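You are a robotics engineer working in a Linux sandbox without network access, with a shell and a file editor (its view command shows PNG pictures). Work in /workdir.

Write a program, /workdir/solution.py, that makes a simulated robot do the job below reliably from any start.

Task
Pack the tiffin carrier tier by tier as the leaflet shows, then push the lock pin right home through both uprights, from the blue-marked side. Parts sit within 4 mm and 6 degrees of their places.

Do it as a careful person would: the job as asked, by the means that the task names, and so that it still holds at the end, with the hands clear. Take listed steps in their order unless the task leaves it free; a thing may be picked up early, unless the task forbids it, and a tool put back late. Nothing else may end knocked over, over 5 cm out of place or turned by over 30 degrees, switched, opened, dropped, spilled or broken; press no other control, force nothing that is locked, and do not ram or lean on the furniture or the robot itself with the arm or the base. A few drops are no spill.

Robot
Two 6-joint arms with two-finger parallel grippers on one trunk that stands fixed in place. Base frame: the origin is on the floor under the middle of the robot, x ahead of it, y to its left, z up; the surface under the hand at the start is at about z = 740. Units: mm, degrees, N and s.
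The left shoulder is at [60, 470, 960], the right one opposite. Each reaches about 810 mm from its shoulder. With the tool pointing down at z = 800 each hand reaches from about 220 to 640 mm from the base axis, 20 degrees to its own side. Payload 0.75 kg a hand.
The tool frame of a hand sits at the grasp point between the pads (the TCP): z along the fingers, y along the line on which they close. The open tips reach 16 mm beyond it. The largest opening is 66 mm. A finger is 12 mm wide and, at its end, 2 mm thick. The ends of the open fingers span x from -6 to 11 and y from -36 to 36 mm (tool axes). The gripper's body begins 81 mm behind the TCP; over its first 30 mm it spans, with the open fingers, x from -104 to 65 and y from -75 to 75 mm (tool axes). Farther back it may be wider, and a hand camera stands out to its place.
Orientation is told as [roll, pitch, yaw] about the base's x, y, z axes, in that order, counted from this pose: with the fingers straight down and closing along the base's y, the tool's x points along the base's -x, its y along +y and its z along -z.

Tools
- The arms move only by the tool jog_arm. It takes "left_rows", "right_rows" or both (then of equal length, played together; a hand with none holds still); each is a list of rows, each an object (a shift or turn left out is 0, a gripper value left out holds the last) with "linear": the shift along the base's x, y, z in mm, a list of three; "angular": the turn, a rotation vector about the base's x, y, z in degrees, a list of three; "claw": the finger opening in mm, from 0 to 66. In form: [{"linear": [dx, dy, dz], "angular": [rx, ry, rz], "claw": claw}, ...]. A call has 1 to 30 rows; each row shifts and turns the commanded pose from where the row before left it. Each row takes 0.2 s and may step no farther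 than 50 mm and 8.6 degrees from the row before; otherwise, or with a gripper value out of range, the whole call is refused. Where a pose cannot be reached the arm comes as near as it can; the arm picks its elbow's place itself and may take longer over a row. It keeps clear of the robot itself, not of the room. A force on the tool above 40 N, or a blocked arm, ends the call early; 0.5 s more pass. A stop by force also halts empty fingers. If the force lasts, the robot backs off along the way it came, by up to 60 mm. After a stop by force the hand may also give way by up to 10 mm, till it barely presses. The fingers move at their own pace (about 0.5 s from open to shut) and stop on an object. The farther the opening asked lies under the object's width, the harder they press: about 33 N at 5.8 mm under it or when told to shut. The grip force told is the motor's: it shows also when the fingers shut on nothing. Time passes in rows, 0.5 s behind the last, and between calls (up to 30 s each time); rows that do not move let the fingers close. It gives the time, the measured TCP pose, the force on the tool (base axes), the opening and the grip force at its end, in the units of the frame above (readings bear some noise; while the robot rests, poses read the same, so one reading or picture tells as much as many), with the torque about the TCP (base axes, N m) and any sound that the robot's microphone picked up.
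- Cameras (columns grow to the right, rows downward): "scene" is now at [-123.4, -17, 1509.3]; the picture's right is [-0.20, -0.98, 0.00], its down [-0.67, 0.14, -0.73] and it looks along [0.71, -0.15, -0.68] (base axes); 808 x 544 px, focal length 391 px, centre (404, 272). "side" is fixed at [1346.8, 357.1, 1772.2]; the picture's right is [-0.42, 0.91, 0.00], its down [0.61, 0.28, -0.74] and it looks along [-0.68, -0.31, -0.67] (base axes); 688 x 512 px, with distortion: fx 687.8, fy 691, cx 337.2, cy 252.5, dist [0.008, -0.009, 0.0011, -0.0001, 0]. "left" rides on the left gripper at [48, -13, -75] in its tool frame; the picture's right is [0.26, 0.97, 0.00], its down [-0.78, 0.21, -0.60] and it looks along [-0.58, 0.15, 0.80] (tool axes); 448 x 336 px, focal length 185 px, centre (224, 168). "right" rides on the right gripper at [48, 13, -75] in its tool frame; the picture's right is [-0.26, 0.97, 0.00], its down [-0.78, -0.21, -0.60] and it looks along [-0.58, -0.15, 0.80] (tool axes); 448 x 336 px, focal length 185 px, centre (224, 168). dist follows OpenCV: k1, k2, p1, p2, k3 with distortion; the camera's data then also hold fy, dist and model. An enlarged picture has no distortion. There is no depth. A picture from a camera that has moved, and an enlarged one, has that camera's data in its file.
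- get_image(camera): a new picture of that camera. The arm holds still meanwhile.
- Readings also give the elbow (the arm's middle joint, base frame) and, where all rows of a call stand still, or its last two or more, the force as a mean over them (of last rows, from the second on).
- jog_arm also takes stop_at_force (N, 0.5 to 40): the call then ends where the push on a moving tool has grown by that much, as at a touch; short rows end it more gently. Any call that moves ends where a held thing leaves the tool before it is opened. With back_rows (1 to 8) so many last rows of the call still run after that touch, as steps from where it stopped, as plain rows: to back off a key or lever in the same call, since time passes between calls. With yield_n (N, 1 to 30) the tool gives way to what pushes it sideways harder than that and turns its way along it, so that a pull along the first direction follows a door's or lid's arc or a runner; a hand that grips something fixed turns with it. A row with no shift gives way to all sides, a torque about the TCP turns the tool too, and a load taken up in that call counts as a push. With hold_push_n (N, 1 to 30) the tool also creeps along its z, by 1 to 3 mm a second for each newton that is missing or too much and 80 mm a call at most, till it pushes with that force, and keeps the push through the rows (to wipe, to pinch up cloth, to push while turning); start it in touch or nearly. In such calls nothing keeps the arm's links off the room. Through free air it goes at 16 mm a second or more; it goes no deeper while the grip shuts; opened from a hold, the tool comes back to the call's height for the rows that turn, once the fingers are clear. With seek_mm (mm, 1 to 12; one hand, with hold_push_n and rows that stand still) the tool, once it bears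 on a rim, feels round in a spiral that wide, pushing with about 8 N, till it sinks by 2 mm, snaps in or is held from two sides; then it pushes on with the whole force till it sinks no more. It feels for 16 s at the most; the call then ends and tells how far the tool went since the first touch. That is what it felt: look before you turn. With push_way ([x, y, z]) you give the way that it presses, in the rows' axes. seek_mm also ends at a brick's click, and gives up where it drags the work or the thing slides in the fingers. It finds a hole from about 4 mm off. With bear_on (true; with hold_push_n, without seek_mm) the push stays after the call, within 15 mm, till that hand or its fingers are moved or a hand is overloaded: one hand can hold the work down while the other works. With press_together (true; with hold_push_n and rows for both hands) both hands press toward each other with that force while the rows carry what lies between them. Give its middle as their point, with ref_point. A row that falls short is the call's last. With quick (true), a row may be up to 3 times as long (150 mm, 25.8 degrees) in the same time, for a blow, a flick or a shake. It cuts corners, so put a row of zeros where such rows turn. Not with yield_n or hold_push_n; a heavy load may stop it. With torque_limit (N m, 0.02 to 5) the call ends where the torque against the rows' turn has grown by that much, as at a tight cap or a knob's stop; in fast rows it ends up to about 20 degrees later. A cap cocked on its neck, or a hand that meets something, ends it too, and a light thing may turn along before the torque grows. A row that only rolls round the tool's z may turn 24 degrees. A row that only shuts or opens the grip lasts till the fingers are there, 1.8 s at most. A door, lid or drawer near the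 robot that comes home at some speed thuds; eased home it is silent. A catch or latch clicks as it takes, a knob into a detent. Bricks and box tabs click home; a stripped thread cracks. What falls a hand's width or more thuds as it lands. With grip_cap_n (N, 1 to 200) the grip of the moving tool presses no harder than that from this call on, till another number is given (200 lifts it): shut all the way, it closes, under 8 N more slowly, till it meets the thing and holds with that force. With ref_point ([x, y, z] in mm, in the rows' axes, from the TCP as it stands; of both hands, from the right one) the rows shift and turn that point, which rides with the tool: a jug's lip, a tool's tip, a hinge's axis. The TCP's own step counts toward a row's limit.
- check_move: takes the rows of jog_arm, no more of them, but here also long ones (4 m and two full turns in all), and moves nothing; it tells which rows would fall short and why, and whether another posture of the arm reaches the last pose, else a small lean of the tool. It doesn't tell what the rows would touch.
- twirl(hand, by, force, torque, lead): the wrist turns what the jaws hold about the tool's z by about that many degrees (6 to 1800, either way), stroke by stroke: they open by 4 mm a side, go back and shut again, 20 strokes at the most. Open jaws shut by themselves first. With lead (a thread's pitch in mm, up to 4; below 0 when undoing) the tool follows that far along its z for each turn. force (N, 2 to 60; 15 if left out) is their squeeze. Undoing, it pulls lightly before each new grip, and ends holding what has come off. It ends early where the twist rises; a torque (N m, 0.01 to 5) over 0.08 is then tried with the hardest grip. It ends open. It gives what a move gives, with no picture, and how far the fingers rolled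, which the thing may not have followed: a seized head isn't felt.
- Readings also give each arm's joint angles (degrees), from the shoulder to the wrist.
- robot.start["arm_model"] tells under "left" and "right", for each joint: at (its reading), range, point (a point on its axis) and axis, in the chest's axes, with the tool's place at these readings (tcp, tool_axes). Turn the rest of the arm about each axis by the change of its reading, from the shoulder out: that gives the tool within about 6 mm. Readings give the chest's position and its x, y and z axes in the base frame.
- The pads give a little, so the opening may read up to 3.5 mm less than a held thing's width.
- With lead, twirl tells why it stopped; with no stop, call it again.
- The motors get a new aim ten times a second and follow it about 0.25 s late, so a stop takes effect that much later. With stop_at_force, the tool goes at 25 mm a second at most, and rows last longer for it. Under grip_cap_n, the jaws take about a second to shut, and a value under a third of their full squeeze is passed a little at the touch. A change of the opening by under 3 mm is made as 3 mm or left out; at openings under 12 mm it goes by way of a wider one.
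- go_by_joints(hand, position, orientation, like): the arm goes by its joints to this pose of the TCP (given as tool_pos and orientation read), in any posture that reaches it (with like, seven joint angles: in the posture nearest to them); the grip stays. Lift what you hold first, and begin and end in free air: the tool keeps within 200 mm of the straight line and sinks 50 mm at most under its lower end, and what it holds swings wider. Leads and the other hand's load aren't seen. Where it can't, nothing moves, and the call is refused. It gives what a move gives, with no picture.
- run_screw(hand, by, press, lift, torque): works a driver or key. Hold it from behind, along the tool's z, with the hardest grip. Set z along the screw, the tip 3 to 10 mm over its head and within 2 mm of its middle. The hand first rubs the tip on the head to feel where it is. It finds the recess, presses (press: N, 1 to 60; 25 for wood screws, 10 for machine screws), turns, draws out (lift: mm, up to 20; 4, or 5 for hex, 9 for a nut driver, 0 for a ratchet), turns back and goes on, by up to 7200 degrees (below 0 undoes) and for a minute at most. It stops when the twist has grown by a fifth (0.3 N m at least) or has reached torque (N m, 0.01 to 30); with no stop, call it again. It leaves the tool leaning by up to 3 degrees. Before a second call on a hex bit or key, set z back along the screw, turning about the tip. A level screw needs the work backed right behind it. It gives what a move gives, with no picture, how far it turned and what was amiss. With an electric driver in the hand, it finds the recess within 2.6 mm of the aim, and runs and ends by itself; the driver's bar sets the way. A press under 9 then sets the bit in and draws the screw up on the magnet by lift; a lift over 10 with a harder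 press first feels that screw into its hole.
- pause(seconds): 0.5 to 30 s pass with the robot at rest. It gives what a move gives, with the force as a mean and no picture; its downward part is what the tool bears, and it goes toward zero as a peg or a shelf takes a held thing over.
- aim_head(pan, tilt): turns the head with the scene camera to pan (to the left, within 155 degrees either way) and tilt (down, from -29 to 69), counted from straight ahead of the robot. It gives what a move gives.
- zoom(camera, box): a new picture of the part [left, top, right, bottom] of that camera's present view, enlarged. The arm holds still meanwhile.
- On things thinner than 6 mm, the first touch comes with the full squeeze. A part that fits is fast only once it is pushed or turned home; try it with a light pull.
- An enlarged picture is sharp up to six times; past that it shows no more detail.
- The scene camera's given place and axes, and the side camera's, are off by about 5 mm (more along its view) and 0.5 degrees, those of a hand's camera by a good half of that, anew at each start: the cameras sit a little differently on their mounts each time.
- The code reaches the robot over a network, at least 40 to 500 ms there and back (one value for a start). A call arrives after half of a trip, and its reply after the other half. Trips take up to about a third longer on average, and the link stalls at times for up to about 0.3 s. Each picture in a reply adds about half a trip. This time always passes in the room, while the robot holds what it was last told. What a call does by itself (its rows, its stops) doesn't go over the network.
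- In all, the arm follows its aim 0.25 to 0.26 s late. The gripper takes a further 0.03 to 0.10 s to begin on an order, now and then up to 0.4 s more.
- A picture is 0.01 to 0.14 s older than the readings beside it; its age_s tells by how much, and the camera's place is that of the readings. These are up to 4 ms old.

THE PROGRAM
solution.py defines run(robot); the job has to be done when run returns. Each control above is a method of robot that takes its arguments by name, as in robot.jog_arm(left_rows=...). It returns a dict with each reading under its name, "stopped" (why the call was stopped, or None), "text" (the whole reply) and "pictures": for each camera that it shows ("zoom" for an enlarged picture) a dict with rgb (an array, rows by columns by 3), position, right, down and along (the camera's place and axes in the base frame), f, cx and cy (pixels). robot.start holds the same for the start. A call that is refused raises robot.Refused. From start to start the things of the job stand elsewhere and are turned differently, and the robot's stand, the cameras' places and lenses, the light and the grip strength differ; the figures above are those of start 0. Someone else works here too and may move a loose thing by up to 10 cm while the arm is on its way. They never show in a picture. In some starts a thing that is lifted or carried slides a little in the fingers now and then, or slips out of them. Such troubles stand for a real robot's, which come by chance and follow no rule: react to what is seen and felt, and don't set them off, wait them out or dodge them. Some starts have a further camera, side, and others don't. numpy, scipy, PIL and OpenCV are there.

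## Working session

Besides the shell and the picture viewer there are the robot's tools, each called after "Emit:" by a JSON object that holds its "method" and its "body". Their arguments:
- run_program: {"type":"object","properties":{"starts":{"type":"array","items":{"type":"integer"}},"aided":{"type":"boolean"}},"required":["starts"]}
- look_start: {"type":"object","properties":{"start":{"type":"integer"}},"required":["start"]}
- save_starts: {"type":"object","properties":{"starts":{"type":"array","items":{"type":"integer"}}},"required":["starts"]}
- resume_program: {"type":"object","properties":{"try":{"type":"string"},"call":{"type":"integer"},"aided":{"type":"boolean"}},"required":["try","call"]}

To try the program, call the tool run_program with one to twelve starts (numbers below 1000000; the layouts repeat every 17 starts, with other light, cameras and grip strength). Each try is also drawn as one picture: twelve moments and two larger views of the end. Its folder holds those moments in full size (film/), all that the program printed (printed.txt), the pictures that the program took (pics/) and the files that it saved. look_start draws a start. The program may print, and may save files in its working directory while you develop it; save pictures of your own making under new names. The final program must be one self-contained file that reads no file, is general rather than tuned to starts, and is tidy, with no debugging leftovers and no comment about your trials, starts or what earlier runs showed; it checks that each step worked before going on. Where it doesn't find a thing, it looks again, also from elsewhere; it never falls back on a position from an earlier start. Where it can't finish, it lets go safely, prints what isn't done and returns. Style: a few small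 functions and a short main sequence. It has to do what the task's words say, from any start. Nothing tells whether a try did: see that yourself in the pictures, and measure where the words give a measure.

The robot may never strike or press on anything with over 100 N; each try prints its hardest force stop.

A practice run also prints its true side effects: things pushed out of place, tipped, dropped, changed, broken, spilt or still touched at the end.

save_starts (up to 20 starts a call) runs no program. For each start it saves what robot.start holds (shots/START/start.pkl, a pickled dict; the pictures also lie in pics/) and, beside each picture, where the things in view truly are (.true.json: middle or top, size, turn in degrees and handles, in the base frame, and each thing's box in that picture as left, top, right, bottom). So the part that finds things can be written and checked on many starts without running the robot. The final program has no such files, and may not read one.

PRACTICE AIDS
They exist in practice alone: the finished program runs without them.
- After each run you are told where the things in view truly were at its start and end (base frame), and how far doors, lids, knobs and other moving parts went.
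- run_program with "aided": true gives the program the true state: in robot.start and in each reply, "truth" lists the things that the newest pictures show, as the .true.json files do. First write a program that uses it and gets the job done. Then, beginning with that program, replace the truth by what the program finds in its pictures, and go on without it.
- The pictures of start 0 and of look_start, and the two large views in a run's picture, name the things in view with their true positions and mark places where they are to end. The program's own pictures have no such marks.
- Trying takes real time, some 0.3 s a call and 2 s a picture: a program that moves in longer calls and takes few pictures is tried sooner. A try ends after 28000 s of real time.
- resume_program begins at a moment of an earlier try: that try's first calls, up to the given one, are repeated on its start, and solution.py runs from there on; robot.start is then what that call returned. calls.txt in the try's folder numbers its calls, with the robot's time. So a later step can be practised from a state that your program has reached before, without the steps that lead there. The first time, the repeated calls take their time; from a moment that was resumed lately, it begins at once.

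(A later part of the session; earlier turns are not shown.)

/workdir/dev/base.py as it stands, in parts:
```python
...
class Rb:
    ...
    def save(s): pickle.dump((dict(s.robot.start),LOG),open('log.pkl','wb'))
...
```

Emit:
{"method": "run_program", "body": {"starts": [226,243,201,202,203,204,205,206,208,210,211,212]}}

```text
start 226: the program ran to its end; ended at 1472 s after 748 calls; force stops 0; side effects: none; picture: runs/052_start226/film.png
truly, at the start (base frame, mm): tiffin frame middle [457.0, 74.0, 829.0], turned -19.0 degrees; green tier middle [360.0, 295.0, 773.0], turned 42.0 degrees; rice box middle [623.0, 106.0, 757.0], turned -74.0 degrees; rice box middle [689.0, -343.0, 757.0], turned 141.0 degrees; yellow tier middle [368.0, 440.0, 773.0], turned -48.0 degrees; chutney pot middle [316.0, -75.0, 757.0], turned -37.0 degrees; chutney pot middle [435.0, -169.0, 766.0], turned -88.0 degrees; chutney pot middle [437.0, -240.0, 766.0], turned -88.0 degrees; chutney pot middle [490.0, -448.0, 757.0], turned 171.0 degrees; red tier middle [514.0, 432.0, 773.0], turned 42.0 degrees; curry box middle [512.0, -133.0, 766.0], turned -89.0 degrees; curry box middle [528.0, -327.0, 766.0], turned 66.0 degrees; tiffin lid middle [506.0, 286.0, 762.0], turned -93.0 degrees; lock pin middle [372.0, -208.0, 761.0], turned 94.0 degrees; tier board middle [437.0, 363.0, 744.0], turned -93.0 degrees; pot board middle [484.0, -203.0, 750.0], turned -88.0 degrees
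truly, at the end (base frame, mm): tiffin frame middle [358.0, 7.0, 829.0], turned -120.0 degrees; green tier middle [359.0, 6.0, 768.0], turned -120.0 degrees; rice box middle [333.0, 21.0, 767.0], turned 60.0 degrees; rice box middle [384.0, -8.0, 767.0], turned -120.0 degrees; yellow tier middle [359.0, 6.0, 811.0], turned -119.0 degrees; chutney pot middle [325.0, -3.0, 810.0], turned 162.0 degrees; chutney pot middle [367.0, -27.0, 810.0], turned 152.0 degrees; chutney pot middle [390.0, 16.0, 810.0], turned -88.0 degrees; chutney pot middle [348.0, 40.0, 810.0], turned -99.0 degrees; red tier middle [358.0, 5.0, 854.0], turned -120.0 degrees; curry box middle [384.0, -9.0, 853.0], turned -119.0 degrees; curry box middle [333.0, 21.0, 853.0], turned 60.0 degrees; tiffin lid middle [358.0, 6.0, 886.0], turned -136.0 degrees; lock pin middle [355.0, 2.0, 903.0], turned -147.0 degrees
Looking again: the lid is not under the hand
The carrier is packed and locked.

start 243: the program ran to its end; ended at 1659 s after 741 calls; force stops 0; side effects: none; picture: runs/052_start243/film.png
truly, at the start (base frame, mm): tiffin frame middle [457.0, 74.0, 829.0], turned -19.0 degrees; green tier middle [360.0, 295.0, 773.0], turned 42.0 degrees; rice box middle [623.0, 106.0, 757.0], turned -74.0 degrees; rice box middle [689.0, -343.0, 757.0], turned 141.0 degrees; yellow tier middle [368.0, 440.0, 773.0], turned -48.0 degrees; chutney pot middle [316.0, -75.0, 757.0], turned -37.0 degrees; chutney pot middle [435.0, -169.0, 766.0], turned -88.0 degrees; chutney pot middle [437.0, -240.0, 766.0], turned -88.0 degrees; chutney pot middle [490.0, -448.0, 757.0], turned 171.0 degrees; red tier middle [514.0, 432.0, 773.0], turned 42.0 degrees; curry box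 middle [512.0, -133.0, 766.0], turned -89.0 degrees; curry box middle [528.0, -327.0, 766.0], turned 66.0 degrees; tiffin lid middle [506.0, 286.0, 762.0], turned -93.0 degrees; lock pin middle [372.0, -208.0, 761.0], turned 94.0 degrees; pot board middle [484.0, -203.0, 750.0], turned -88.0 degrees; tier board middle [437.0, 363.0, 744.0], turned -93.0 degrees
truly, at the end (base frame, mm): tiffin frame middle [353.0, 7.0, 829.0], turned -120.0 degrees; green tier middle [354.0, 8.0, 768.0], turned -119.0 degrees; rice box middle [330.0, 22.0, 767.0], turned 61.0 degrees; rice box middle [380.0, -6.0, 767.0], turned -119.0 degrees; yellow tier middle [354.0, 7.0, 811.0], turned -119.0 degrees; chutney pot middle [320.0, -2.0, 810.0], turned 158.0 degrees; chutney pot middle [363.0, -25.0, 810.0], turned 153.0 degrees; chutney pot middle [388.0, 16.0, 810.0], turned -86.0 degrees; chutney pot middle [345.0, 41.0, 810.0], turned -99.0 degrees; red tier middle [354.0, 7.0, 854.0], turned -119.0 degrees; curry box middle [380.0, -7.0, 853.0], turned -119.0 degrees; curry box middle [328.0, 21.0, 853.0], turned 61.0 degrees; tiffin lid middle [355.0, 7.0, 886.0], turned -138.0 degrees; lock pin middle [350.0, 2.0, 903.0], turned -133.0 degrees
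Looking again: the rice box is not under the hand
The carrier is packed and locked.

start 201: the program ran to its end; ended at 1432 s after 674 calls; force stops 0; side effects: none; picture: runs/052_start201/film.png
truly, at the start (base frame, mm): tiffin frame middle [540.0, 52.0, 829.0], turned 91.0 degrees; green tier middle [399.0, 305.0, 773.0], turned 39.0 degrees; rice box middle [596.0, -146.0, 766.0], turned -90.0 degrees; rice box middle [597.0, -284.0, 766.0], turned -89.0 degrees; yellow tier middle [415.0, 450.0, 773.0], turned -51.0 degrees; chutney pot middle [328.0, 121.0, 757.0], turned -121.0 degrees; chutney pot middle [439.0, -180.0, 766.0], turned -89.0 degrees; chutney pot middle [439.0, -252.0, 766.0], turned -89.0 degrees; chutney pot middle [685.0, -284.0, 757.0], turned -174.0 degrees; red tier middle [560.0, 434.0, 773.0], turned 39.0 degrees; curry box middle [516.0, -147.0, 766.0], turned -89.0 degrees; curry box middle [392.0, -425.0, 757.0], turned -146.0 degrees; tiffin lid middle [544.0, 289.0, 762.0], turned -96.0 degrees; lock pin middle [375.0, -219.0, 761.0], turned 93.0 degrees; pot board middle [487.0, -216.0, 750.0], turned -89.0 degrees; tier board middle [479.0, 370.0, 744.0], turned -96.0 degrees
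truly, at the end (base frame, mm): tiffin frame middle [350.0, -7.0, 829.0], turned -105.0 degrees; green tier middle [351.0, -7.0, 768.0], turned -104.0 degrees; rice box middle [322.0, 0.0, 767.0], turned 75.0 degrees; rice box middle [379.0, -14.0, 767.0], turned -104.0 degrees; yellow tier middle [351.0, -7.0, 811.0], turned -104.0 degrees; chutney pot middle [367.0, -36.0, 810.0], turned -90.0 degrees; chutney pot middle [381.0, 8.0, 810.0], turned -88.0 degrees; chutney pot middle [333.0, 22.0, 810.0], turned -14.0 degrees; chutney pot middle [321.0, -25.0, 810.0], turned 22.0 degrees; red tier middle [350.0, -8.0, 854.0], turned -104.0 degrees; curry box middle [379.0, -15.0, 853.0], turned -104.0 degrees; curry box middle [322.0, 0.0, 853.0], turned 76.0 degrees; tiffin lid middle [351.0, -7.0, 886.0], turned -140.0 degrees; lock pin middle [348.0, -13.0, 903.0], turned -162.0 degrees
The carrier is packed and locked.

start 202: the program ran to its end; ended at 1614 s after 757 calls; force stops 0; side effects: none; picture: runs/052_start202/film.png
truly, at the start (base frame, mm): tiffin frame middle [441.0, 72.0, 829.0], turned 88.0 degrees; green tier middle [333.0, 274.0, 773.0], turned 48.0 degrees; rice box middle [562.0, -82.0, 766.0], turned -173.0 degrees; rice box middle [554.0, -368.0, 765.0], turned 79.0 degrees; yellow tier middle [264.0, 469.0, 773.0], turned -83.0 degrees; chutney pot middle [357.0, -401.0, 757.0], turned 15.0 degrees; chutney pot middle [377.0, -184.0, 766.0], turned -90.0 degrees; chutney pot middle [377.0, -256.0, 766.0], turned -90.0 degrees; chutney pot middle [274.0, -350.0, 763.0], turned 86.0 degrees; red tier middle [471.0, 429.0, 773.0], turned 48.0 degrees; curry box middle [454.0, -151.0, 766.0], turned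 -90.0 degrees; curry box middle [454.0, -289.0, 766.0], turned -90.0 degrees; tiffin lid middle [479.0, 282.0, 762.0], turned -87.0 degrees; lock pin middle [313.0, -222.0, 761.0], turned 93.0 degrees; tier board middle [402.0, 352.0, 744.0], turned -87.0 degrees; pot board middle [425.0, -220.0, 750.0], turned -90.0 degrees
truly, at the end (base frame, mm): tiffin frame middle [303.0, 1.0, 829.0], turned -104.0 degrees; green tier middle [303.0, 1.0, 768.0], turned -104.0 degrees; rice box middle [274.0, 8.0, 767.0], turned 75.0 degrees; rice box middle [331.0, -6.0, 767.0], turned -104.0 degrees; yellow tier middle [302.0, 1.0, 811.0], turned 76.0 degrees; chutney pot middle [320.0, -29.0, 810.0], turned -122.0 degrees; chutney pot middle [331.0, 18.0, 810.0], turned -91.0 degrees; chutney pot middle [285.0, 30.0, 810.0], turned -28.0 degrees; chutney pot middle [273.0, -17.0, 810.0], turned 86.0 degrees; red tier middle [303.0, 1.0, 854.0], turned -104.0 degrees; curry box middle [274.0, 9.0, 853.0], turned 76.0 degrees; curry box middle [332.0, -7.0, 853.0], turned -104.0 degrees; tiffin lid middle [302.0, 1.0, 886.0], turned -71.0 degrees; lock pin middle [301.0, -5.0, 903.0], turned -81.0 degrees
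Looking again: the chutney pot is not under the hand
Looking again: the chutney pot is not seated
Looking again: the chutney pot is not seated
The carrier is packed and locked.

start 203: the program ran to its end; ended at 1442 s after 680 calls; force stops 0; side effects: none; picture: runs/052_start203/film.png
truly, at the start (base frame, mm): tiffin frame middle [475.0, -98.0, 829.0], turned 83.0 degrees; green tier middle [373.0, 143.0, 773.0], turned 41.0 degrees; rice box middle [559.0, -283.0, 766.0], turned -47.0 degrees; rice box middle [494.0, -418.0, 766.0], turned -161.0 degrees; yellow tier middle [382.0, 289.0, 773.0], turned -49.0 degrees; chutney pot middle [350.0, -21.0, 757.0], turned 34.0 degrees; chutney pot middle [366.0, -315.0, 766.0], turned -155.0 degrees; chutney pot middle [389.0, -413.0, 766.0], turned 12.0 degrees; chutney pot middle [720.0, -376.0, 757.0], turned 79.0 degrees; red tier middle [528.0, 279.0, 773.0], turned 41.0 degrees; curry box middle [454.0, -301.0, 766.0], turned -90.0 degrees; curry box middle [609.0, -576.0, 757.0], turned -156.0 degrees; tiffin lid middle [519.0, 133.0, 762.0], turned -94.0 degrees; lock pin middle [313.0, -372.0, 761.0], turned 90.0 degrees; pot board middle [425.0, -370.0, 750.0], turned -90.0 degrees; tier board middle [450.0, 211.0, 744.0], turned -94.0 degrees
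truly, at the end (base frame, mm): tiffin frame middle [311.0, -89.0, 829.0], turned -105.0 degrees; green tier middle [311.0, -89.0, 768.0], turned -105.0 degrees; rice box middle [284.0, -81.0, 767.0], turned 75.0 degrees; rice box middle [339.0, -97.0, 767.0], turned -105.0 degrees; yellow tier middle [312.0, -88.0, 811.0], turned -105.0 degrees; chutney pot middle [328.0, -118.0, 810.0], turned 1.0 degrees; chutney pot middle [342.0, -71.0, 810.0], turned -128.0 degrees; chutney pot middle [294.0, -58.0, 810.0], turned 130.0 degrees; chutney pot middle [282.0, -106.0, 810.0], turned -103.0 degrees; red tier middle [311.0, -89.0, 854.0], turned -105.0 degrees; curry box middle [340.0, -96.0, 853.0], turned -104.0 degrees; curry box middle [284.0, -81.0, 853.0], turned 75.0 degrees; tiffin lid middle [312.0, -89.0, 886.0], turned -124.0 degrees; lock pin middle [310.0, -94.0, 903.0], turned -132.0 degrees
Looking again: the chutney pot is not under the hand
Looking again: the right arm was stopped: stopped in row 9 (right hand): the held thing left the tool; the commanded pose is now the measured one
The carrier is packed and locked.

start 204: the program ran to its end; ended at 1228 s after 646 calls; force stops 0; side effects: none; picture: runs/052_start204/film.png
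truly, at the start (base frame, mm): tiffin frame middle [528.0, -103.0, 829.0], turned -121.0 degrees; green tier middle [397.0, 119.0, 773.0], turned 47.0 degrees; rice box middle [398.0, -572.0, 757.0], turned -169.0 degrees; rice box middle [584.0, -439.0, 766.0], turned -90.0 degrees; yellow tier middle [392.0, 264.0, 773.0], turned -43.0 degrees; chutney pot middle [352.0, -58.0, 757.0], turned 2.0 degrees; chutney pot middle [429.0, -345.0, 766.0], turned 84.0 degrees; chutney pot middle [427.0, -406.0, 766.0], turned -90.0 degrees; chutney pot middle [354.0, -163.0, 757.0], turned -118.0 degrees; red tier middle [538.0, 269.0, 773.0], turned 47.0 degrees; curry box middle [548.0, -328.0, 766.0], turned 169.0 degrees; curry box middle [504.0, -439.0, 766.0], turned -90.0 degrees; tiffin lid middle [609.0, 77.0, 762.0], turned -172.0 degrees; lock pin middle [363.0, -372.0, 761.0], turned 93.0 degrees; pot board middle [475.0, -370.0, 750.0], turned -90.0 degrees; tier board middle [468.0, 194.0, 744.0], turned -88.0 degrees
truly, at the end (base frame, mm): tiffin frame middle [352.0, -45.0, 829.0], turned -104.0 degrees; green tier middle [352.0, -46.0, 768.0], turned -104.0 degrees; rice box middle [381.0, -52.0, 767.0], turned -103.0 degrees; rice box middle [323.0, -39.0, 767.0], turned 76.0 degrees; yellow tier middle [352.0, -45.0, 811.0], turned -104.0 degrees; chutney pot middle [322.0, -63.0, 810.0], turned -24.0 degrees; chutney pot middle [381.0, -27.0, 810.0], turned 114.0 degrees; chutney pot middle [335.0, -16.0, 810.0], turned 3.0 degrees; chutney pot middle [369.0, -74.0, 810.0], turned 108.0 degrees; red tier middle [352.0, -45.0, 854.0], turned 76.0 degrees; curry box middle [324.0, -38.0, 853.0], turned 76.0 degrees; curry box middle [380.0,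 -53.0, 853.0], turned -104.0 degrees; tiffin lid middle [352.0, -46.0, 886.0], turned 174.0 degrees; lock pin middle [351.0, -51.0, 903.0], turned -52.0 degrees
The carrier is packed and locked.

start 205: the program ran to its end; ended at 1326 s after 727 calls; force stops 0; side effects: none; picture: runs/052_start205/film.png
truly, at the start (base frame, mm): tiffin frame middle [535.0, 14.0, 829.0], turned -37.0 degrees; green tier middle [461.0, 228.0, 773.0], turned 48.0 degrees; rice box middle [667.0, -165.0, 766.0], turned 72.0 degrees; rice box middle [675.0, -396.0, 764.0], turned -34.0 degrees; yellow tier middle [455.0, 373.0, 773.0], turned -42.0 degrees; chutney pot middle [526.0, -484.0, 757.0], turned -173.0 degrees; chutney pot middle [477.0, -234.0, 766.0], turned -90.0 degrees; chutney pot middle [477.0, -306.0, 766.0], turned -90.0 degrees; chutney pot middle [677.0, -289.0, 763.0], turned 92.0 degrees; red tier middle [600.0, 380.0, 773.0], turned 48.0 degrees; curry box middle [554.0, -201.0, 766.0], turned -90.0 degrees; curry box middle [554.0, -339.0, 766.0], turned -90.0 degrees; tiffin lid middle [607.0, 234.0, 762.0], turned -87.0 degrees; lock pin middle [413.0, -272.0, 761.0], turned 91.0 degrees; pot board middle [525.0, -270.0, 750.0], turned -90.0 degrees
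truly, at the end (base frame, mm): tiffin frame middle [409.0, -43.0, 829.0], turned -90.0 degrees; green tier middle [409.0, -42.0, 768.0], turned -91.0 degrees; rice box middle [440.0, -41.0, 767.0], turned -91.0 degrees; rice box middle [380.0, -42.0, 767.0], turned 89.0 degrees; yellow tier middle [409.0, -42.0, 811.0], turned -90.0 degrees; chutney pot middle [384.0, -18.0, 810.0], turned -55.0 degrees; chutney pot middle [433.0, -19.0, 810.0], turned -59.0 degrees; chutney pot middle [433.0, -66.0, 810.0], turned -179.0 degrees; chutney pot middle [384.0, -67.0, 810.0], turned -121.0 degrees; red tier middle [409.0, -42.0, 854.0], turned -91.0 degrees; curry box middle [439.0, -42.0, 853.0], turned -91.0 degrees; curry box middle [378.0, -43.0, 853.0], turned 90.0 degrees; tiffin lid middle [409.0, -43.0, 886.0], turned -118.0 degrees; lock pin middle [410.0, -48.0, 903.0], turned -119.0 degrees
Looking again: the right arm was stopped: stopped in row 14 (right hand): the held thing left the tool; the commanded pose is now the measured one
The carrier is packed and locked.

start 206: the program ran to its end; ended at 1307 s after 718 calls; force stops 0; side effects: none; picture: runs/052_start206/film.png
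truly, at the start (base frame, mm): tiffin frame middle [487.0, -76.0, 829.0], turned -170.0 degrees; green tier middle [419.0, 157.0, 773.0], turned 161.0 degrees; rice box middle [580.0, -254.0, 766.0], turned -87.0 degrees; rice box middle [651.0, -510.0, 757.0], turned 26.0 degrees; yellow tier middle [397.0, 417.0, 770.0], turned 0.0 degrees; chutney pot middle [349.0, -90.0, 757.0], turned -45.0 degrees; chutney pot middle [425.0, -297.0, 766.0], turned -87.0 degrees; chutney pot middle [429.0, -368.0, 766.0], turned -87.0 degrees; chutney pot middle [623.0, -147.0, 757.0], turned 97.0 degrees; red tier middle [624.0, 279.0, 772.0], turned 173.0 degrees; curry box middle [500.0, -259.0, 766.0], turned -87.0 degrees; curry box middle [395.0, -506.0, 761.0], turned -155.0 degrees; tiffin lid middle [590.0, 140.0, 762.0], turned -90.0 degrees; lock pin middle [363.0, -338.0, 761.0], turned 95.0 degrees; tier board middle [471.0, 234.0, 744.0], turned -97.0 degrees; pot board middle [475.0, -330.0, 750.0], turned -87.0 degrees
truly, at the end (base frame, mm): tiffin frame middle [358.0, -25.0, 829.0], turned -121.0 degrees; green tier middle [358.0, -26.0, 768.0], turned -121.0 degrees; rice box middle [333.0, -11.0, 767.0], turned 58.0 degrees; rice box middle [382.0, -40.0, 767.0], turned -121.0 degrees; yellow tier middle [359.0, -25.0, 811.0], turned -121.0 degrees; chutney pot middle [325.0, -33.0, 810.0], turned 105.0 degrees; chutney pot middle [392.0, -16.0, 810.0], turned -74.0 degrees; chutney pot middle [350.0, 8.0, 810.0], turned -13.0 degrees; chutney pot middle [366.0, -59.0, 810.0], turned -9.0 degrees; red tier middle [359.0, -24.0, 854.0], turned 60.0 degrees; curry box middle [333.0, -10.0, 853.0], turned 59.0 degrees; curry box middle [383.0, -39.0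, 853.0], turned -120.0 degrees; tiffin lid middle [359.0, -25.0, 886.0], turned -122.0 degrees; lock pin middle [354.0, -29.0, 903.0], turned -148.0 degrees
Looking again: the chutney pot is not seated
The carrier is packed and locked.

start 208: the program ran to its end; ended at 1346 s after 741 calls; force stops 0; side effects: none; picture: runs/052_start208/film.png
truly, at the start (base frame, mm): tiffin frame middle [405.0, 74.0, 829.0], turned -103.0 degrees; green tier middle [304.0, 262.0, 772.0], turned -85.0 degrees; rice box middle [581.0, 95.0, 757.0], turned 94.0 degrees; rice box middle [531.0, -347.0, 761.0], turned -123.0 degrees; yellow tier middle [352.0, 483.0, 773.0], turned -45.0 degrees; chutney pot middle [283.0, 15.0, 757.0], turned -102.0 degrees; chutney pot middle [367.0, -111.0, 766.0], turned -137.0 degrees; chutney pot middle [399.0, -209.0, 766.0], turned 36.0 degrees; chutney pot middle [666.0, -265.0, 757.0], turned 12.0 degrees; red tier middle [498.0, 483.0, 773.0], turned 45.0 degrees; curry box middle [454.0, -101.0, 766.0], turned -90.0 degrees; curry box middle [370.0, -391.0, 757.0], turned -166.0 degrees; tiffin lid middle [498.0, 337.0, 762.0], turned -90.0 degrees; lock pin middle [313.0, -172.0, 761.0], turned 92.0 degrees; pot board middle [425.0, -170.0, 750.0], turned -90.0 degrees; tier board middle [425.0, 410.0, 744.0], turned -90.0 degrees
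truly, at the end (base frame, mm): tiffin frame middle [299.0, 43.0, 829.0], turned -104.0 degrees; green tier middle [299.0, 44.0, 768.0], turned -104.0 degrees; rice box middle [328.0, 36.0, 767.0], turned -104.0 degrees; rice box middle [270.0, 50.0, 767.0], turned 76.0 degrees; yellow tier middle [300.0, 44.0, 811.0], turned -104.0 degrees; chutney pot middle [316.0, 14.0, 810.0], turned -118.0 degrees; chutney pot middle [282.0, 72.0, 810.0], turned -76.0 degrees; chutney pot middle [330.0, 61.0, 810.0], turned 52.0 degrees; chutney pot middle [271.0, 26.0, 810.0], turned -17.0 degrees; red tier middle [300.0, 43.0, 854.0], turned -104.0 degrees; curry box middle [328.0, 36.0, 853.0], turned -104.0 degrees; curry box middle [271.0, 51.0, 853.0], turned 76.0 degrees; tiffin lid middle [300.0, 43.0, 886.0], turned -120.0 degrees; lock pin middle [298.0, 38.0, 903.0], turned -134.0 degrees
Looking again: the chutney pot is not under the hand
The carrier is packed and locked.

start 210: the program ran to its end; ended at 1646 s after 802 calls; force stops 0; side effects: none; picture: runs/052_start210/film.png
truly, at the start (base frame, mm): tiffin frame middle [512.0, 31.0, 829.0], turned 62.0 degrees; green tier middle [347.0, 286.0, 773.0], turned 42.0 degrees; rice box middle [534.0, -151.0, 766.0], turned -90.0 degrees; rice box middle [636.0, -326.0, 757.0], turned 0.0 degrees; yellow tier middle [355.0, 432.0, 773.0], turned -48.0 degrees; chutney pot middle [346.0, -70.0, 762.0], turned 166.0 degrees; chutney pot middle [377.0, -184.0, 766.0], turned -90.0 degrees; chutney pot middle [377.0, -256.0, 766.0], turned -90.0 degrees; chutney pot middle [403.0, -426.0, 757.0], turned 97.0 degrees; red tier middle [501.0, 423.0, 773.0], turned 42.0 degrees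; curry box middle [454.0, -151.0, 766.0], turned -90.0 degrees; curry box middle [508.0, -393.0, 763.0], turned 84.0 degrees; tiffin lid middle [542.0, 215.0, 762.0], turned -107.0 degrees; lock pin middle [313.0, -222.0, 761.0], turned 93.0 degrees; tier board middle [424.0, 354.0, 744.0], turned -93.0 degrees; pot board middle [425.0, -220.0, 750.0], turned -90.0 degrees
truly, at the end (base frame, mm): tiffin frame middle [300.0, 16.0, 829.0], turned -89.0 degrees; green tier middle [300.0, 16.0, 768.0], turned -89.0 degrees; rice box middle [271.0, 15.0, 767.0], turned 91.0 degrees; rice box middle [329.0, 16.0, 767.0], turned -89.0 degrees; yellow tier middle [300.0, 17.0, 811.0], turned -88.0 degrees; chutney pot middle [276.0, -8.0, 810.0], turned 9.0 degrees; chutney pot middle [323.0, 42.0, 810.0], turned -74.0 degrees; chutney pot middle [276.0, 40.0, 810.0], turned -1.0 degrees; chutney pot middle [323.0, -6.0, 810.0], turned -7.0 degrees; red tier middle [299.0, 16.0, 854.0], turned -89.0 degrees; curry box middle [329.0, 17.0, 853.0], turned -89.0 degrees; curry box middle [270.0, 16.0, 853.0], turned 91.0 degrees; tiffin lid middle [298.0, 17.0, 886.0], turned -136.0 degrees; lock pin middle [301.0, 11.0, 903.0], turned -172.0 degrees
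Looking again: the frame is not under the hand
Looking again: the left arm was stopped: stopped in row 13 (left hand): the held thing left the tool; the commanded pose is now the measured one
The carrier is packed and locked.

start 211: the program ran to its end; ended at 1398 s after 676 calls; force stops 0; side effects: none; picture: runs/052_start211/film.png
truly, at the start (base frame, mm): tiffin frame middle [547.0, -54.0, 829.0], turned 81.0 degrees; green tier middle [402.0, 187.0, 773.0], turned 45.0 degrees; rice box middle [633.0, -288.0, 764.0], turned -4.0 degrees; rice box middle [597.0, -379.0, 766.0], turned -25.0 degrees; yellow tier middle [402.0, 333.0, 773.0], turned -45.0 degrees; chutney pot middle [602.0, -176.0, 764.0], turned -120.0 degrees; chutney pot middle [427.0, -284.0, 766.0], turned -90.0 degrees; chutney pot middle [471.0, -351.0, 766.0], turned -155.0 degrees; chutney pot middle [378.0, -503.0, 757.0], turned 81.0 degrees; red tier middle [548.0, 333.0, 773.0], turned 45.0 degrees; curry box middle [504.0, -251.0, 766.0], turned -90.0 degrees; curry box middle [493.0, -501.0, 762.0], turned -87.0 degrees; tiffin lid middle [548.0, 187.0, 762.0], turned -90.0 degrees; lock pin middle [363.0, -322.0, 761.0], turned 87.0 degrees; tier board middle [475.0, 260.0, 744.0], turned -90.0 degrees; pot board middle [475.0, -320.0, 750.0], turned -90.0 degrees
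truly, at the end (base frame, mm): tiffin frame middle [357.0, -90.0, 829.0], turned -116.0 degrees; green tier middle [356.0, -89.0, 768.0], turned -116.0 degrees; rice box middle [329.0, -75.0, 767.0], turned 64.0 degrees; rice box middle [383.0, -104.0, 767.0], turned -116.0 degrees; yellow tier middle [356.0, -90.0, 811.0], turned 63.0 degrees; chutney pot middle [325.0, -100.0, 810.0], turned 45.0 degrees; chutney pot middle [348.0, -56.0, 810.0], turned -27.0 degrees; chutney pot middle [390.0, -79.0, 810.0], turned -152.0 degrees; chutney pot middle [367.0, -122.0, 810.0], turned -51.0 degrees; red tier middle [357.0, -90.0, 854.0], turned -116.0 degrees; curry box middle [331.0, -77.0, 853.0], turned 63.0 degrees; curry box middle [383.0, -103.0, 853.0], turned -116.0 degrees; tiffin lid middle [358.0, -90.0, 886.0], turned -116.0 degrees; lock pin middle [355.0, -96.0, 903.0], turned -60.0 degrees
The carrier is packed and locked.

start 212: the program ran to its end; ended at 1508 s after 718 calls; force stops 0; side effects: none; picture: runs/052_start212/film.png
truly, at the start (base frame, mm): tiffin frame middle [552.0, 30.0, 829.0], turned 98.0 degrees; green tier middle [393.0, 276.0, 773.0], turned 47.0 degrees; rice box middle [379.0, 32.0, 757.0], turned 50.0 degrees; rice box middle [608.0, -312.0, 766.0], turned -56.0 degrees; yellow tier middle [387.0, 422.0, 773.0], turned -43.0 degrees; chutney pot middle [298.0, -250.0, 757.0], turned -2.0 degrees; chutney pot middle [427.0, -184.0, 766.0], turned -90.0 degrees; chutney pot middle [465.0, -261.0, 766.0], turned -62.0 degrees; chutney pot middle [421.0, -418.0, 757.0], turned 4.0 degrees; red tier middle [533.0, 428.0, 773.0], turned 47.0 degrees; curry box middle [504.0, -151.0, 766.0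], turned -90.0 degrees; curry box middle [532.0, -424.0, 757.0], turned 167.0 degrees; tiffin lid middle [539.0, 282.0, 762.0], turned -88.0 degrees; lock pin middle [363.0, -222.0, 761.0], turned 91.0 degrees; pot board middle [475.0, -220.0, 750.0], turned -90.0 degrees; tier board middle [463.0, 352.0, 744.0], turned -88.0 degrees
truly, at the end (base frame, mm): tiffin frame middle [354.0, -2.0, 829.0], turned -119.0 degrees; green tier middle [353.0, -2.0, 768.0], turned -119.0 degrees; rice box middle [328.0, 12.0, 767.0], turned 62.0 degrees; rice box middle [378.0, -16.0, 767.0], turned -119.0 degrees; yellow tier middle [354.0, -2.0, 811.0], turned -119.0 degrees; chutney pot middle [386.0, 8.0, 810.0], turned -90.0 degrees; chutney pot middle [321.0, -12.0, 810.0], turned 132.0 degrees; chutney pot middle [346.0, 32.0, 810.0], turned 78.0 degrees; red tier middle [354.0, -2.0, 854.0], turned -118.0 degrees; curry box middle [328.0, 12.0, 853.0], turned 62.0 degrees; curry box middle [379.0, -16.0, 853.0], turned -119.0 degrees; tiffin lid middle [355.0, -2.0, 886.0], turned -132.0 degrees; lock pin middle [350.0, -7.0, 903.0], turned -155.0 degrees
Looking again: the rice box is not under the hand
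The carrier is packed and locked.
```

```bash
cd /workdir && cmp solution.py bak/solution_052.py && echo same && cat dev/check.py && ls runs/052_start212 | head -20 && ls runs/052_start212/pics | wc -l
```

```text
same
import sys,numpy as np
# rows: start; then x y z yaw for frame, green, rice x2, yellow, pot x4, red, curry x2, lid, pin
N='frame green rice rice yellow pot pot pot pot red curry curry lid pin'.split()
Z=dict(green=768,rice=767,yellow=811,pot=810,red=854,curry=853,lid=886,pin=903)
for l in sys.stdin:
    if not l.strip(): continue
    s,r=l.split(':'); v=np.array([[float(x) for x in p.split()] for p in r.split(';')]); f=v[0]; a=np.radians(f[3]); R=np.array([[np.cos(a),np.sin(a)],[-np.sin(a),np.cos(a)]])
    worst=(0,''); wa=(0,'')
    for n,p in zip(N[1:],v[1:]):
        q=R@(p[:2]-f[:2]); d=(p[3]-f[3]+90)%180-90
        t={'rice':(0,29.2*np.sign(q[1])),'curry':(0,29.2*np.sign(q[1])),'pot':24*np.sign(q),'pin':(5.5,0)}.get(n,(0,0))
        e=np.linalg.norm(np.r_[q-t,p[2]-Z[n]]); worst=max(worst,(e,n))
        if n not in('pot','lid','pin'): wa=max(wa,(abs(d),n))
        if n=='pin': pin=q
    print(s,'worst %.1f mm (%s), %.0f deg (%s); pin along %.1f'%(*worst,*wa,pin[0]))
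calls.txt
film
film.png
pics
printed.txt
solution.py
800
```

```bash
cd /workdir && python3 dev/check.py <<'EOF'
226:358 7 829 -120;359 6 768 -120;333 21 767 60;384 -8 767 -120;359 6 811 -119;325 -3 810 162;367 -27 810 152;390 16 810 -88;348 40 810 -99;358 5 854 -120;384 -9 853 -119;333 21 853 60;358 6 886 -136;355 2 903 -147
243:353 7 829 -120;354 8 768 -119;330 22 767 61;380 -6 767 -119;354 7 811 -119;320 -2 810 158;363 -25 810 153;388 16 810 -86;345 41 810 -99;354 7 854 -119;380 -7 853 -119;328 21 853 61;355 7 886 -138;350 2 903 -133
201:350 -7 829 -105;351 -7 768 -104;322 0 767 75;379 -14 767 -104;351 -7 811 -104;367 -36 810 -90;381 8 810 -88;333 22 810 -14;321 -25 810 22;350 -8 854 -104;379 -15 853 -104;322 0 853 76;351 -7 886 -140;348 -13 903 -162
202:303 1 829 -104;303 1 768 -104;274 8 767 75;331 -6 767 -104;302 1 811 76;320 -29 810 -122;331 18 810 -91;285 30 810 -28;273 -17 810 86;303 1 854 -104;274 9 853 76;332 -7 853 -104;302 1 886 -71;301 -5 903 -81
203:311 -89 829 -105;311 -89 768 -105;284 -81 767 75;339 -97 767 -105;312 -88 811 -105;328 -118 810 1;342 -71 810 -128;294 -58 810 130;282 -106 810 -103;311 -89 854 -105;340 -96 853 -104;284 -81 853 75;312 -89 886 -124;310 -94 903 -132
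204:352 -45 829 -104;352 -46 768 -104;381 -52 767 -103;323 -39 767 76;352 -45 811 -104;322 -63 810 -24;381 -27 810 114;335 -16 810 3;369 -74 810 108;352 -45 854 76;324 -38 853 76;380 -53 853 -104;352 -46 886 174;351 -51 903 -52
205:409 -43 829 -90;409 -42 768 -91;440 -41 767 -91;380 -42 767 89;409 -42 811 -90;384 -18 810 -55;433 -19 810 -59;433 -66 810 -179;384 -67 810 -121;409 -42 854 -91;439 -42 853 -91;378 -43 853 90;409 -43 886 -118;410 -48 903 -119
206:358 -25 829 -121;358 -26 768 -121;333 -11 767 58;382 -40 767 -121;359 -25 811 -121;325 -33 810 105;392 -16 810 -74;350 8 810 -13;366 -59 810 -9;359 -24 854 60;333 -10 853 59;383 -39 853 -120;359 -25 886 -122;354 -29 903 -148
208:299 43 829 -104;299 44 768 -104;328 36 767 -104;270 50 767 76;300 44 811 -104;316 14 810 -118;282 72 810 -76;330 61 810 52;271 26 810 -17;300 43 854 -104;328 36 853 -104;271 51 853 76;300 43 886 -120;298 38 903 -134
210:300 16 829 -89;300 16 768 -89;271 15 767 91;329 16 767 -89;300 17 811 -88;276 -8 810 9;323 42 810 -74;276 40 810 -1;323 -6 810 -7;299 16 854 -89;329 17 853 -89;270 16 853 91;298 17 886 -136;301 11 903 -172
211:357 -90 829 -116;356 -89 768 -116;329 -75 767 64;383 -104 767 -116;356 -90 811 63;325 -100 810 45;348 -56 810 -27;390 -79 810 -152;367 -122 810 -51;357 -90 854 -116;331 -77 853 63;383 -103 853 -116;358 -90 886 -116;355 -96 903 -60
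212:354 -2 829 -119;353 -2 768 -119;328 12 767 62;378 -16 767 -119;354 -2 811 -119;386 8 810 -90;321 -12 810 132;346 32 810 78;346 32 810 78;354 -2 854 -118;328 12 853 62;379 -16 853 -119;355 -2 886 -132;350 -7 903 -155
EOF
```

```text
226 worst 2.0 mm (red), 1 deg (yellow); pin along 5.8
243 worst 2.3 mm (rice), 1 deg (yellow); pin along 5.8
201 worst 2.5 mm (pot), 1 deg (yellow); pin along 6.3
202 worst 1.2 mm (pot), 1 deg (rice); pin along 6.3
203 worst 1.9 mm (pot), 1 deg (curry); pin along 5.1
204 worst 1.3 mm (rice), 1 deg (rice); pin along 6.1
205 worst 2.7 mm (rice), 1 deg (rice); pin along 5.0
206 worst 1.4 mm (red), 1 deg (rice); pin along 5.5
208 worst 2.0 mm (pot), 0 deg (yellow); pin along 5.1
210 worst 2.2 mm (lid), 1 deg (yellow); pin along 5.0
211 worst 2.8 mm (rice), 1 deg (yellow); pin along 6.3
212 worst 1.9 mm (pot), 1 deg (rice); pin along 6.3
```

```bash
cd /workdir && grep -n -i -E "pot|tier|lid|pin" runs/052_start212/printed.txt | head -40; tail -5 runs/052_start212/calls.txt; ls runs/052_start212/film; grep -n zoom runs/052_start212/calls.txt | cut -c1-120 | tail -60
```

```text
714 1495.3 s zoom
715 1496.4 s zoom
716 1503.8 s jog_arm
717 1507.2 s jog_arm
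718 1507.6 s zoom
00_0s.png
01_53s.png
02_110s.png
03_153s.png
04_223s.png
05_356s.png
06_530s.png
07_703s.png
08_886s.png
09_1038s.png
10_1287s.png
11_1508s.png
593:593 1249.5 s zoom
594:594 1250.9 s zoom
599:599 1268.3 s zoom
601:601 1271.8 s zoom
603:603 1275.1 s zoom
606:606 1280.5 s zoom
608:608 1287.6 s zoom
609:609 1288.4 s zoom
610:610 1289.3 s zoom
613:613 1295.0 s zoom
614:614 1296.0 s zoom
619:619 1304.3 s zoom
620:620 1305.3 s zoom
622:622 1308.2 s zoom
623:623 1309.2 s zoom
625:625 1313.6 s zoom
626:626 1314.8 s zoom
628:628 1317.0 s zoom
629:629 1318.1 s zoom
632:632 1324.9 s zoom
633:633 1326.3 s zoom
640:640 1350.9 s zoom
642:642 1354.4 s zoom
644:644 1357.8 s zoom
649:649 1365.7 s zoom
651:651 1373.7 s zoom
652:652 1374.5 s zoom
653:653 1375.3 s zoom
655:655 1378.3 s zoom
656:656 1379.8 s zoom
659:659 1384.9 s zoom
660:660 1385.7 s zoom
662:662 1389.8 s zoom
663:663 1390.6 s zoom
666:666 1396.8 s zoom
667:667 1397.8 s zoom
673:673 1418.6 s zoom
675:675 1422.1 s zoom
677:677 1425.4 s zoom
680:680 1430.2 s zoom
682:682 1437.3 s zoom
683:683 1438.0 s zoom
684:684 1439.1 s zoom
690:690 1449.7 s zoom
691:691 1450.6 s zoom
694:694 1455.7 s zoom
695:695 1456.7 s zoom
697:697 1463.0 s zoom
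698:698 1464.0 s zoom
700:700 1470.4 s zoom
701:701 1471.5 s zoom
704:704 1477.9 s zoom
705:705 1479.1 s zoom
707:707 1482.6 s zoom
708:708 1483.6 s zoom
710:710 1487.3 s zoom
711:711 1488.4 s zoom
714:714 1495.3 s zoom
715:715 1496.4 s zoom
718:718 1507.6 s zoom
```

View /workdir/runs/052_start212/film.png

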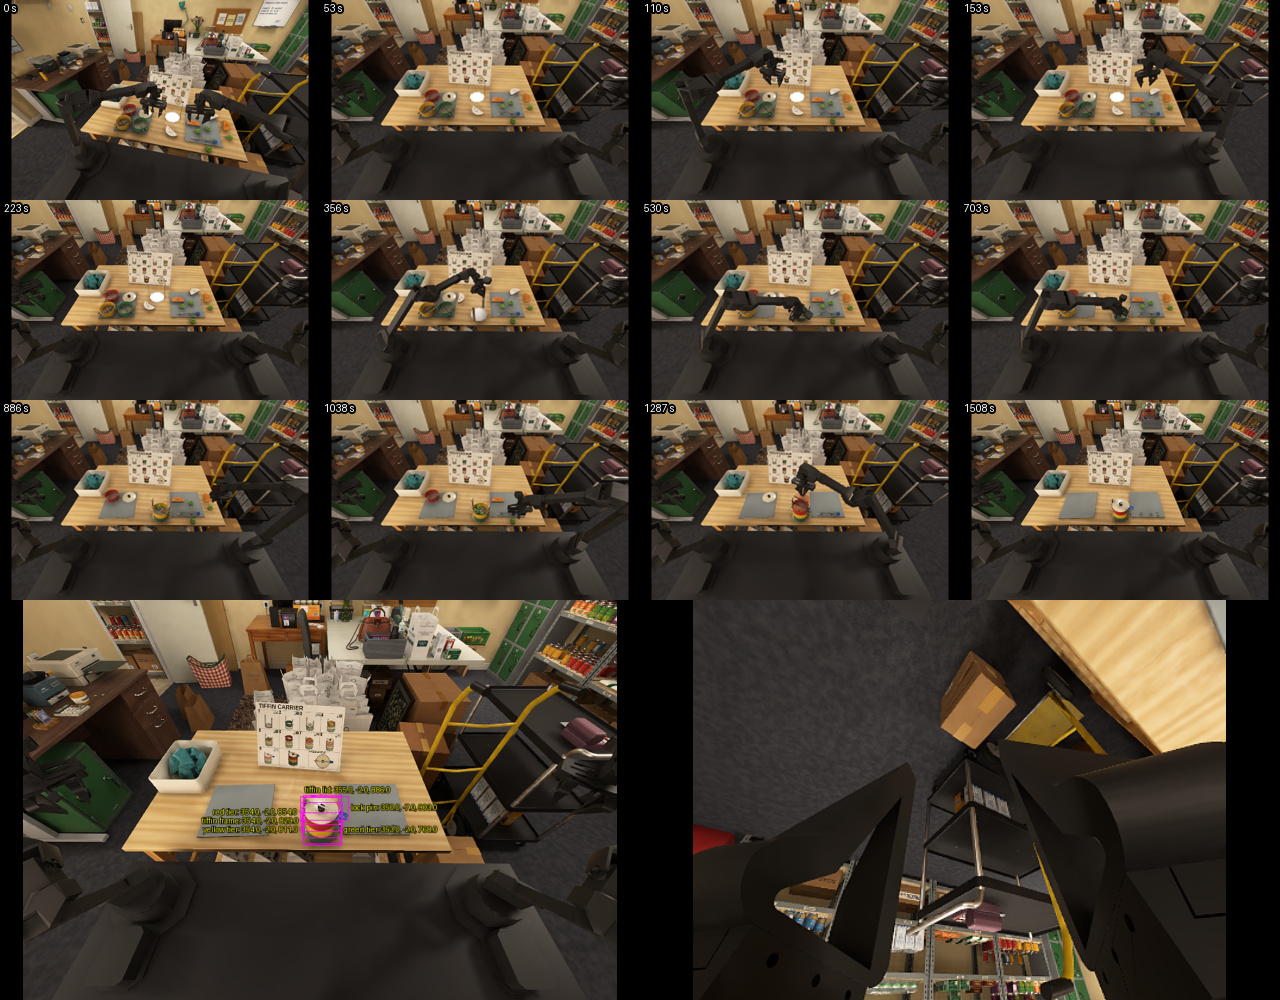

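```bash
cd /workdir && cat runs/052_start212/printed.txt | head -30; awk '$2>1000 && $2<1110' runs/052_start212/calls.txt | cut -c1-100 | tr '\n' ';' | cut -c1-1800; echo; ls runs/052_start212/pics | grep -E '^(4[89]|5[0-3])[0-9]_.*png' | tr '\n' ' '
```

```text
Looking again: the rice box is not under the hand
The carrier is packed and locked.
479 1000.6 s jog_arm;480 1002.0 s jog_arm;481 1002.4 s zoom;482 1003.3 s zoom;483 1007.2 s jog_arm;484 1007.7 s zoom;485 1008.6 s zoom;486 1011.0 s jog_arm;487 1011.4 s zoom;488 1012.3 s zoom;489 1014.9 s jog_arm;490 1018.3 s jog_arm;491 1018.7 s zoom;492 1019.8 s zoom;493 1026.3 s jog_arm;494 1033.6 s jog_arm;495 1038.3 s jog_arm;496 1039.7 s jog_arm;497 1040.0 s zoom;498 1043.1 s jog_arm;499 1043.5 s zoom;500 1046.4 s jog_arm;501 1046.8 s zoom;502 1048.7 s jog_arm;503 1051.3 s jog_arm;504 1051.8 s zoom;505 1059.5 s jog_arm;506 1062.5 s jog_arm;507 1062.9 s zoom;508 1063.7 s zoom;509 1064.6 s zoom;510 1070.0 s jog_arm;511 1070.5 s zoom;512 1071.4 s zoom;513 1074.5 s jog_arm;514 1075.0 s zoom;515 1076.0 s zoom;516 1080.0 s jog_arm;517 1080.4 s zoom;518 1081.4 s zoom;519 1083.5 s jog_arm;520 1087.3 s jog_arm;521 1087.7 s zoom;522 1088.7 s zoom;523 1093.3 s jog_arm;524 1100.2 s jog_arm;525 1103.8 s jog_arm;

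483_zoom.png 486_zoom.png 487_zoom.png 488_zoom.png 491_zoom.png 492_zoom.png 495_zoom.png 496_zoom.png 499_zoom.png 500_zoom.png 502_zoom.png 503_zoom.png 506_zoom.png 507_zoom.png 511_zoom.png 513_zoom.png 515_zoom.png 518_zoom.png 522_zoom.png 523_zoom.png 524_zoom.png 526_zoom.png 527_zoom.png 530_zoom.png 531_zoom.png 533_zoom.png 534_zoom.png 536_zoom.png 537_zoom.png 
```

```bash
cd /workdir && python3 - <<'EOF'
from PIL import Image, ImageDraw
import glob
fs=sorted(glob.glob('runs/052_start212/pics/*_zoom.png'))
fs=[f for f in fs if 536<=int(f.split('/')[-1][:3])<=600][:30]
W=Image.new('RGB',(6*240,5*200))
for i,f in enumerate(fs):
    im=Image.open(f).convert('RGB'); im.thumbnail((240,200)); ImageDraw.Draw(im).text((2,2),f.split('/')[-1][:3],fill=(255,0,255)); W.paste(im,(i%6*240,i//6*200))
W.save('/tmp/m212.png')
EOF
```

```text
(no output)
```

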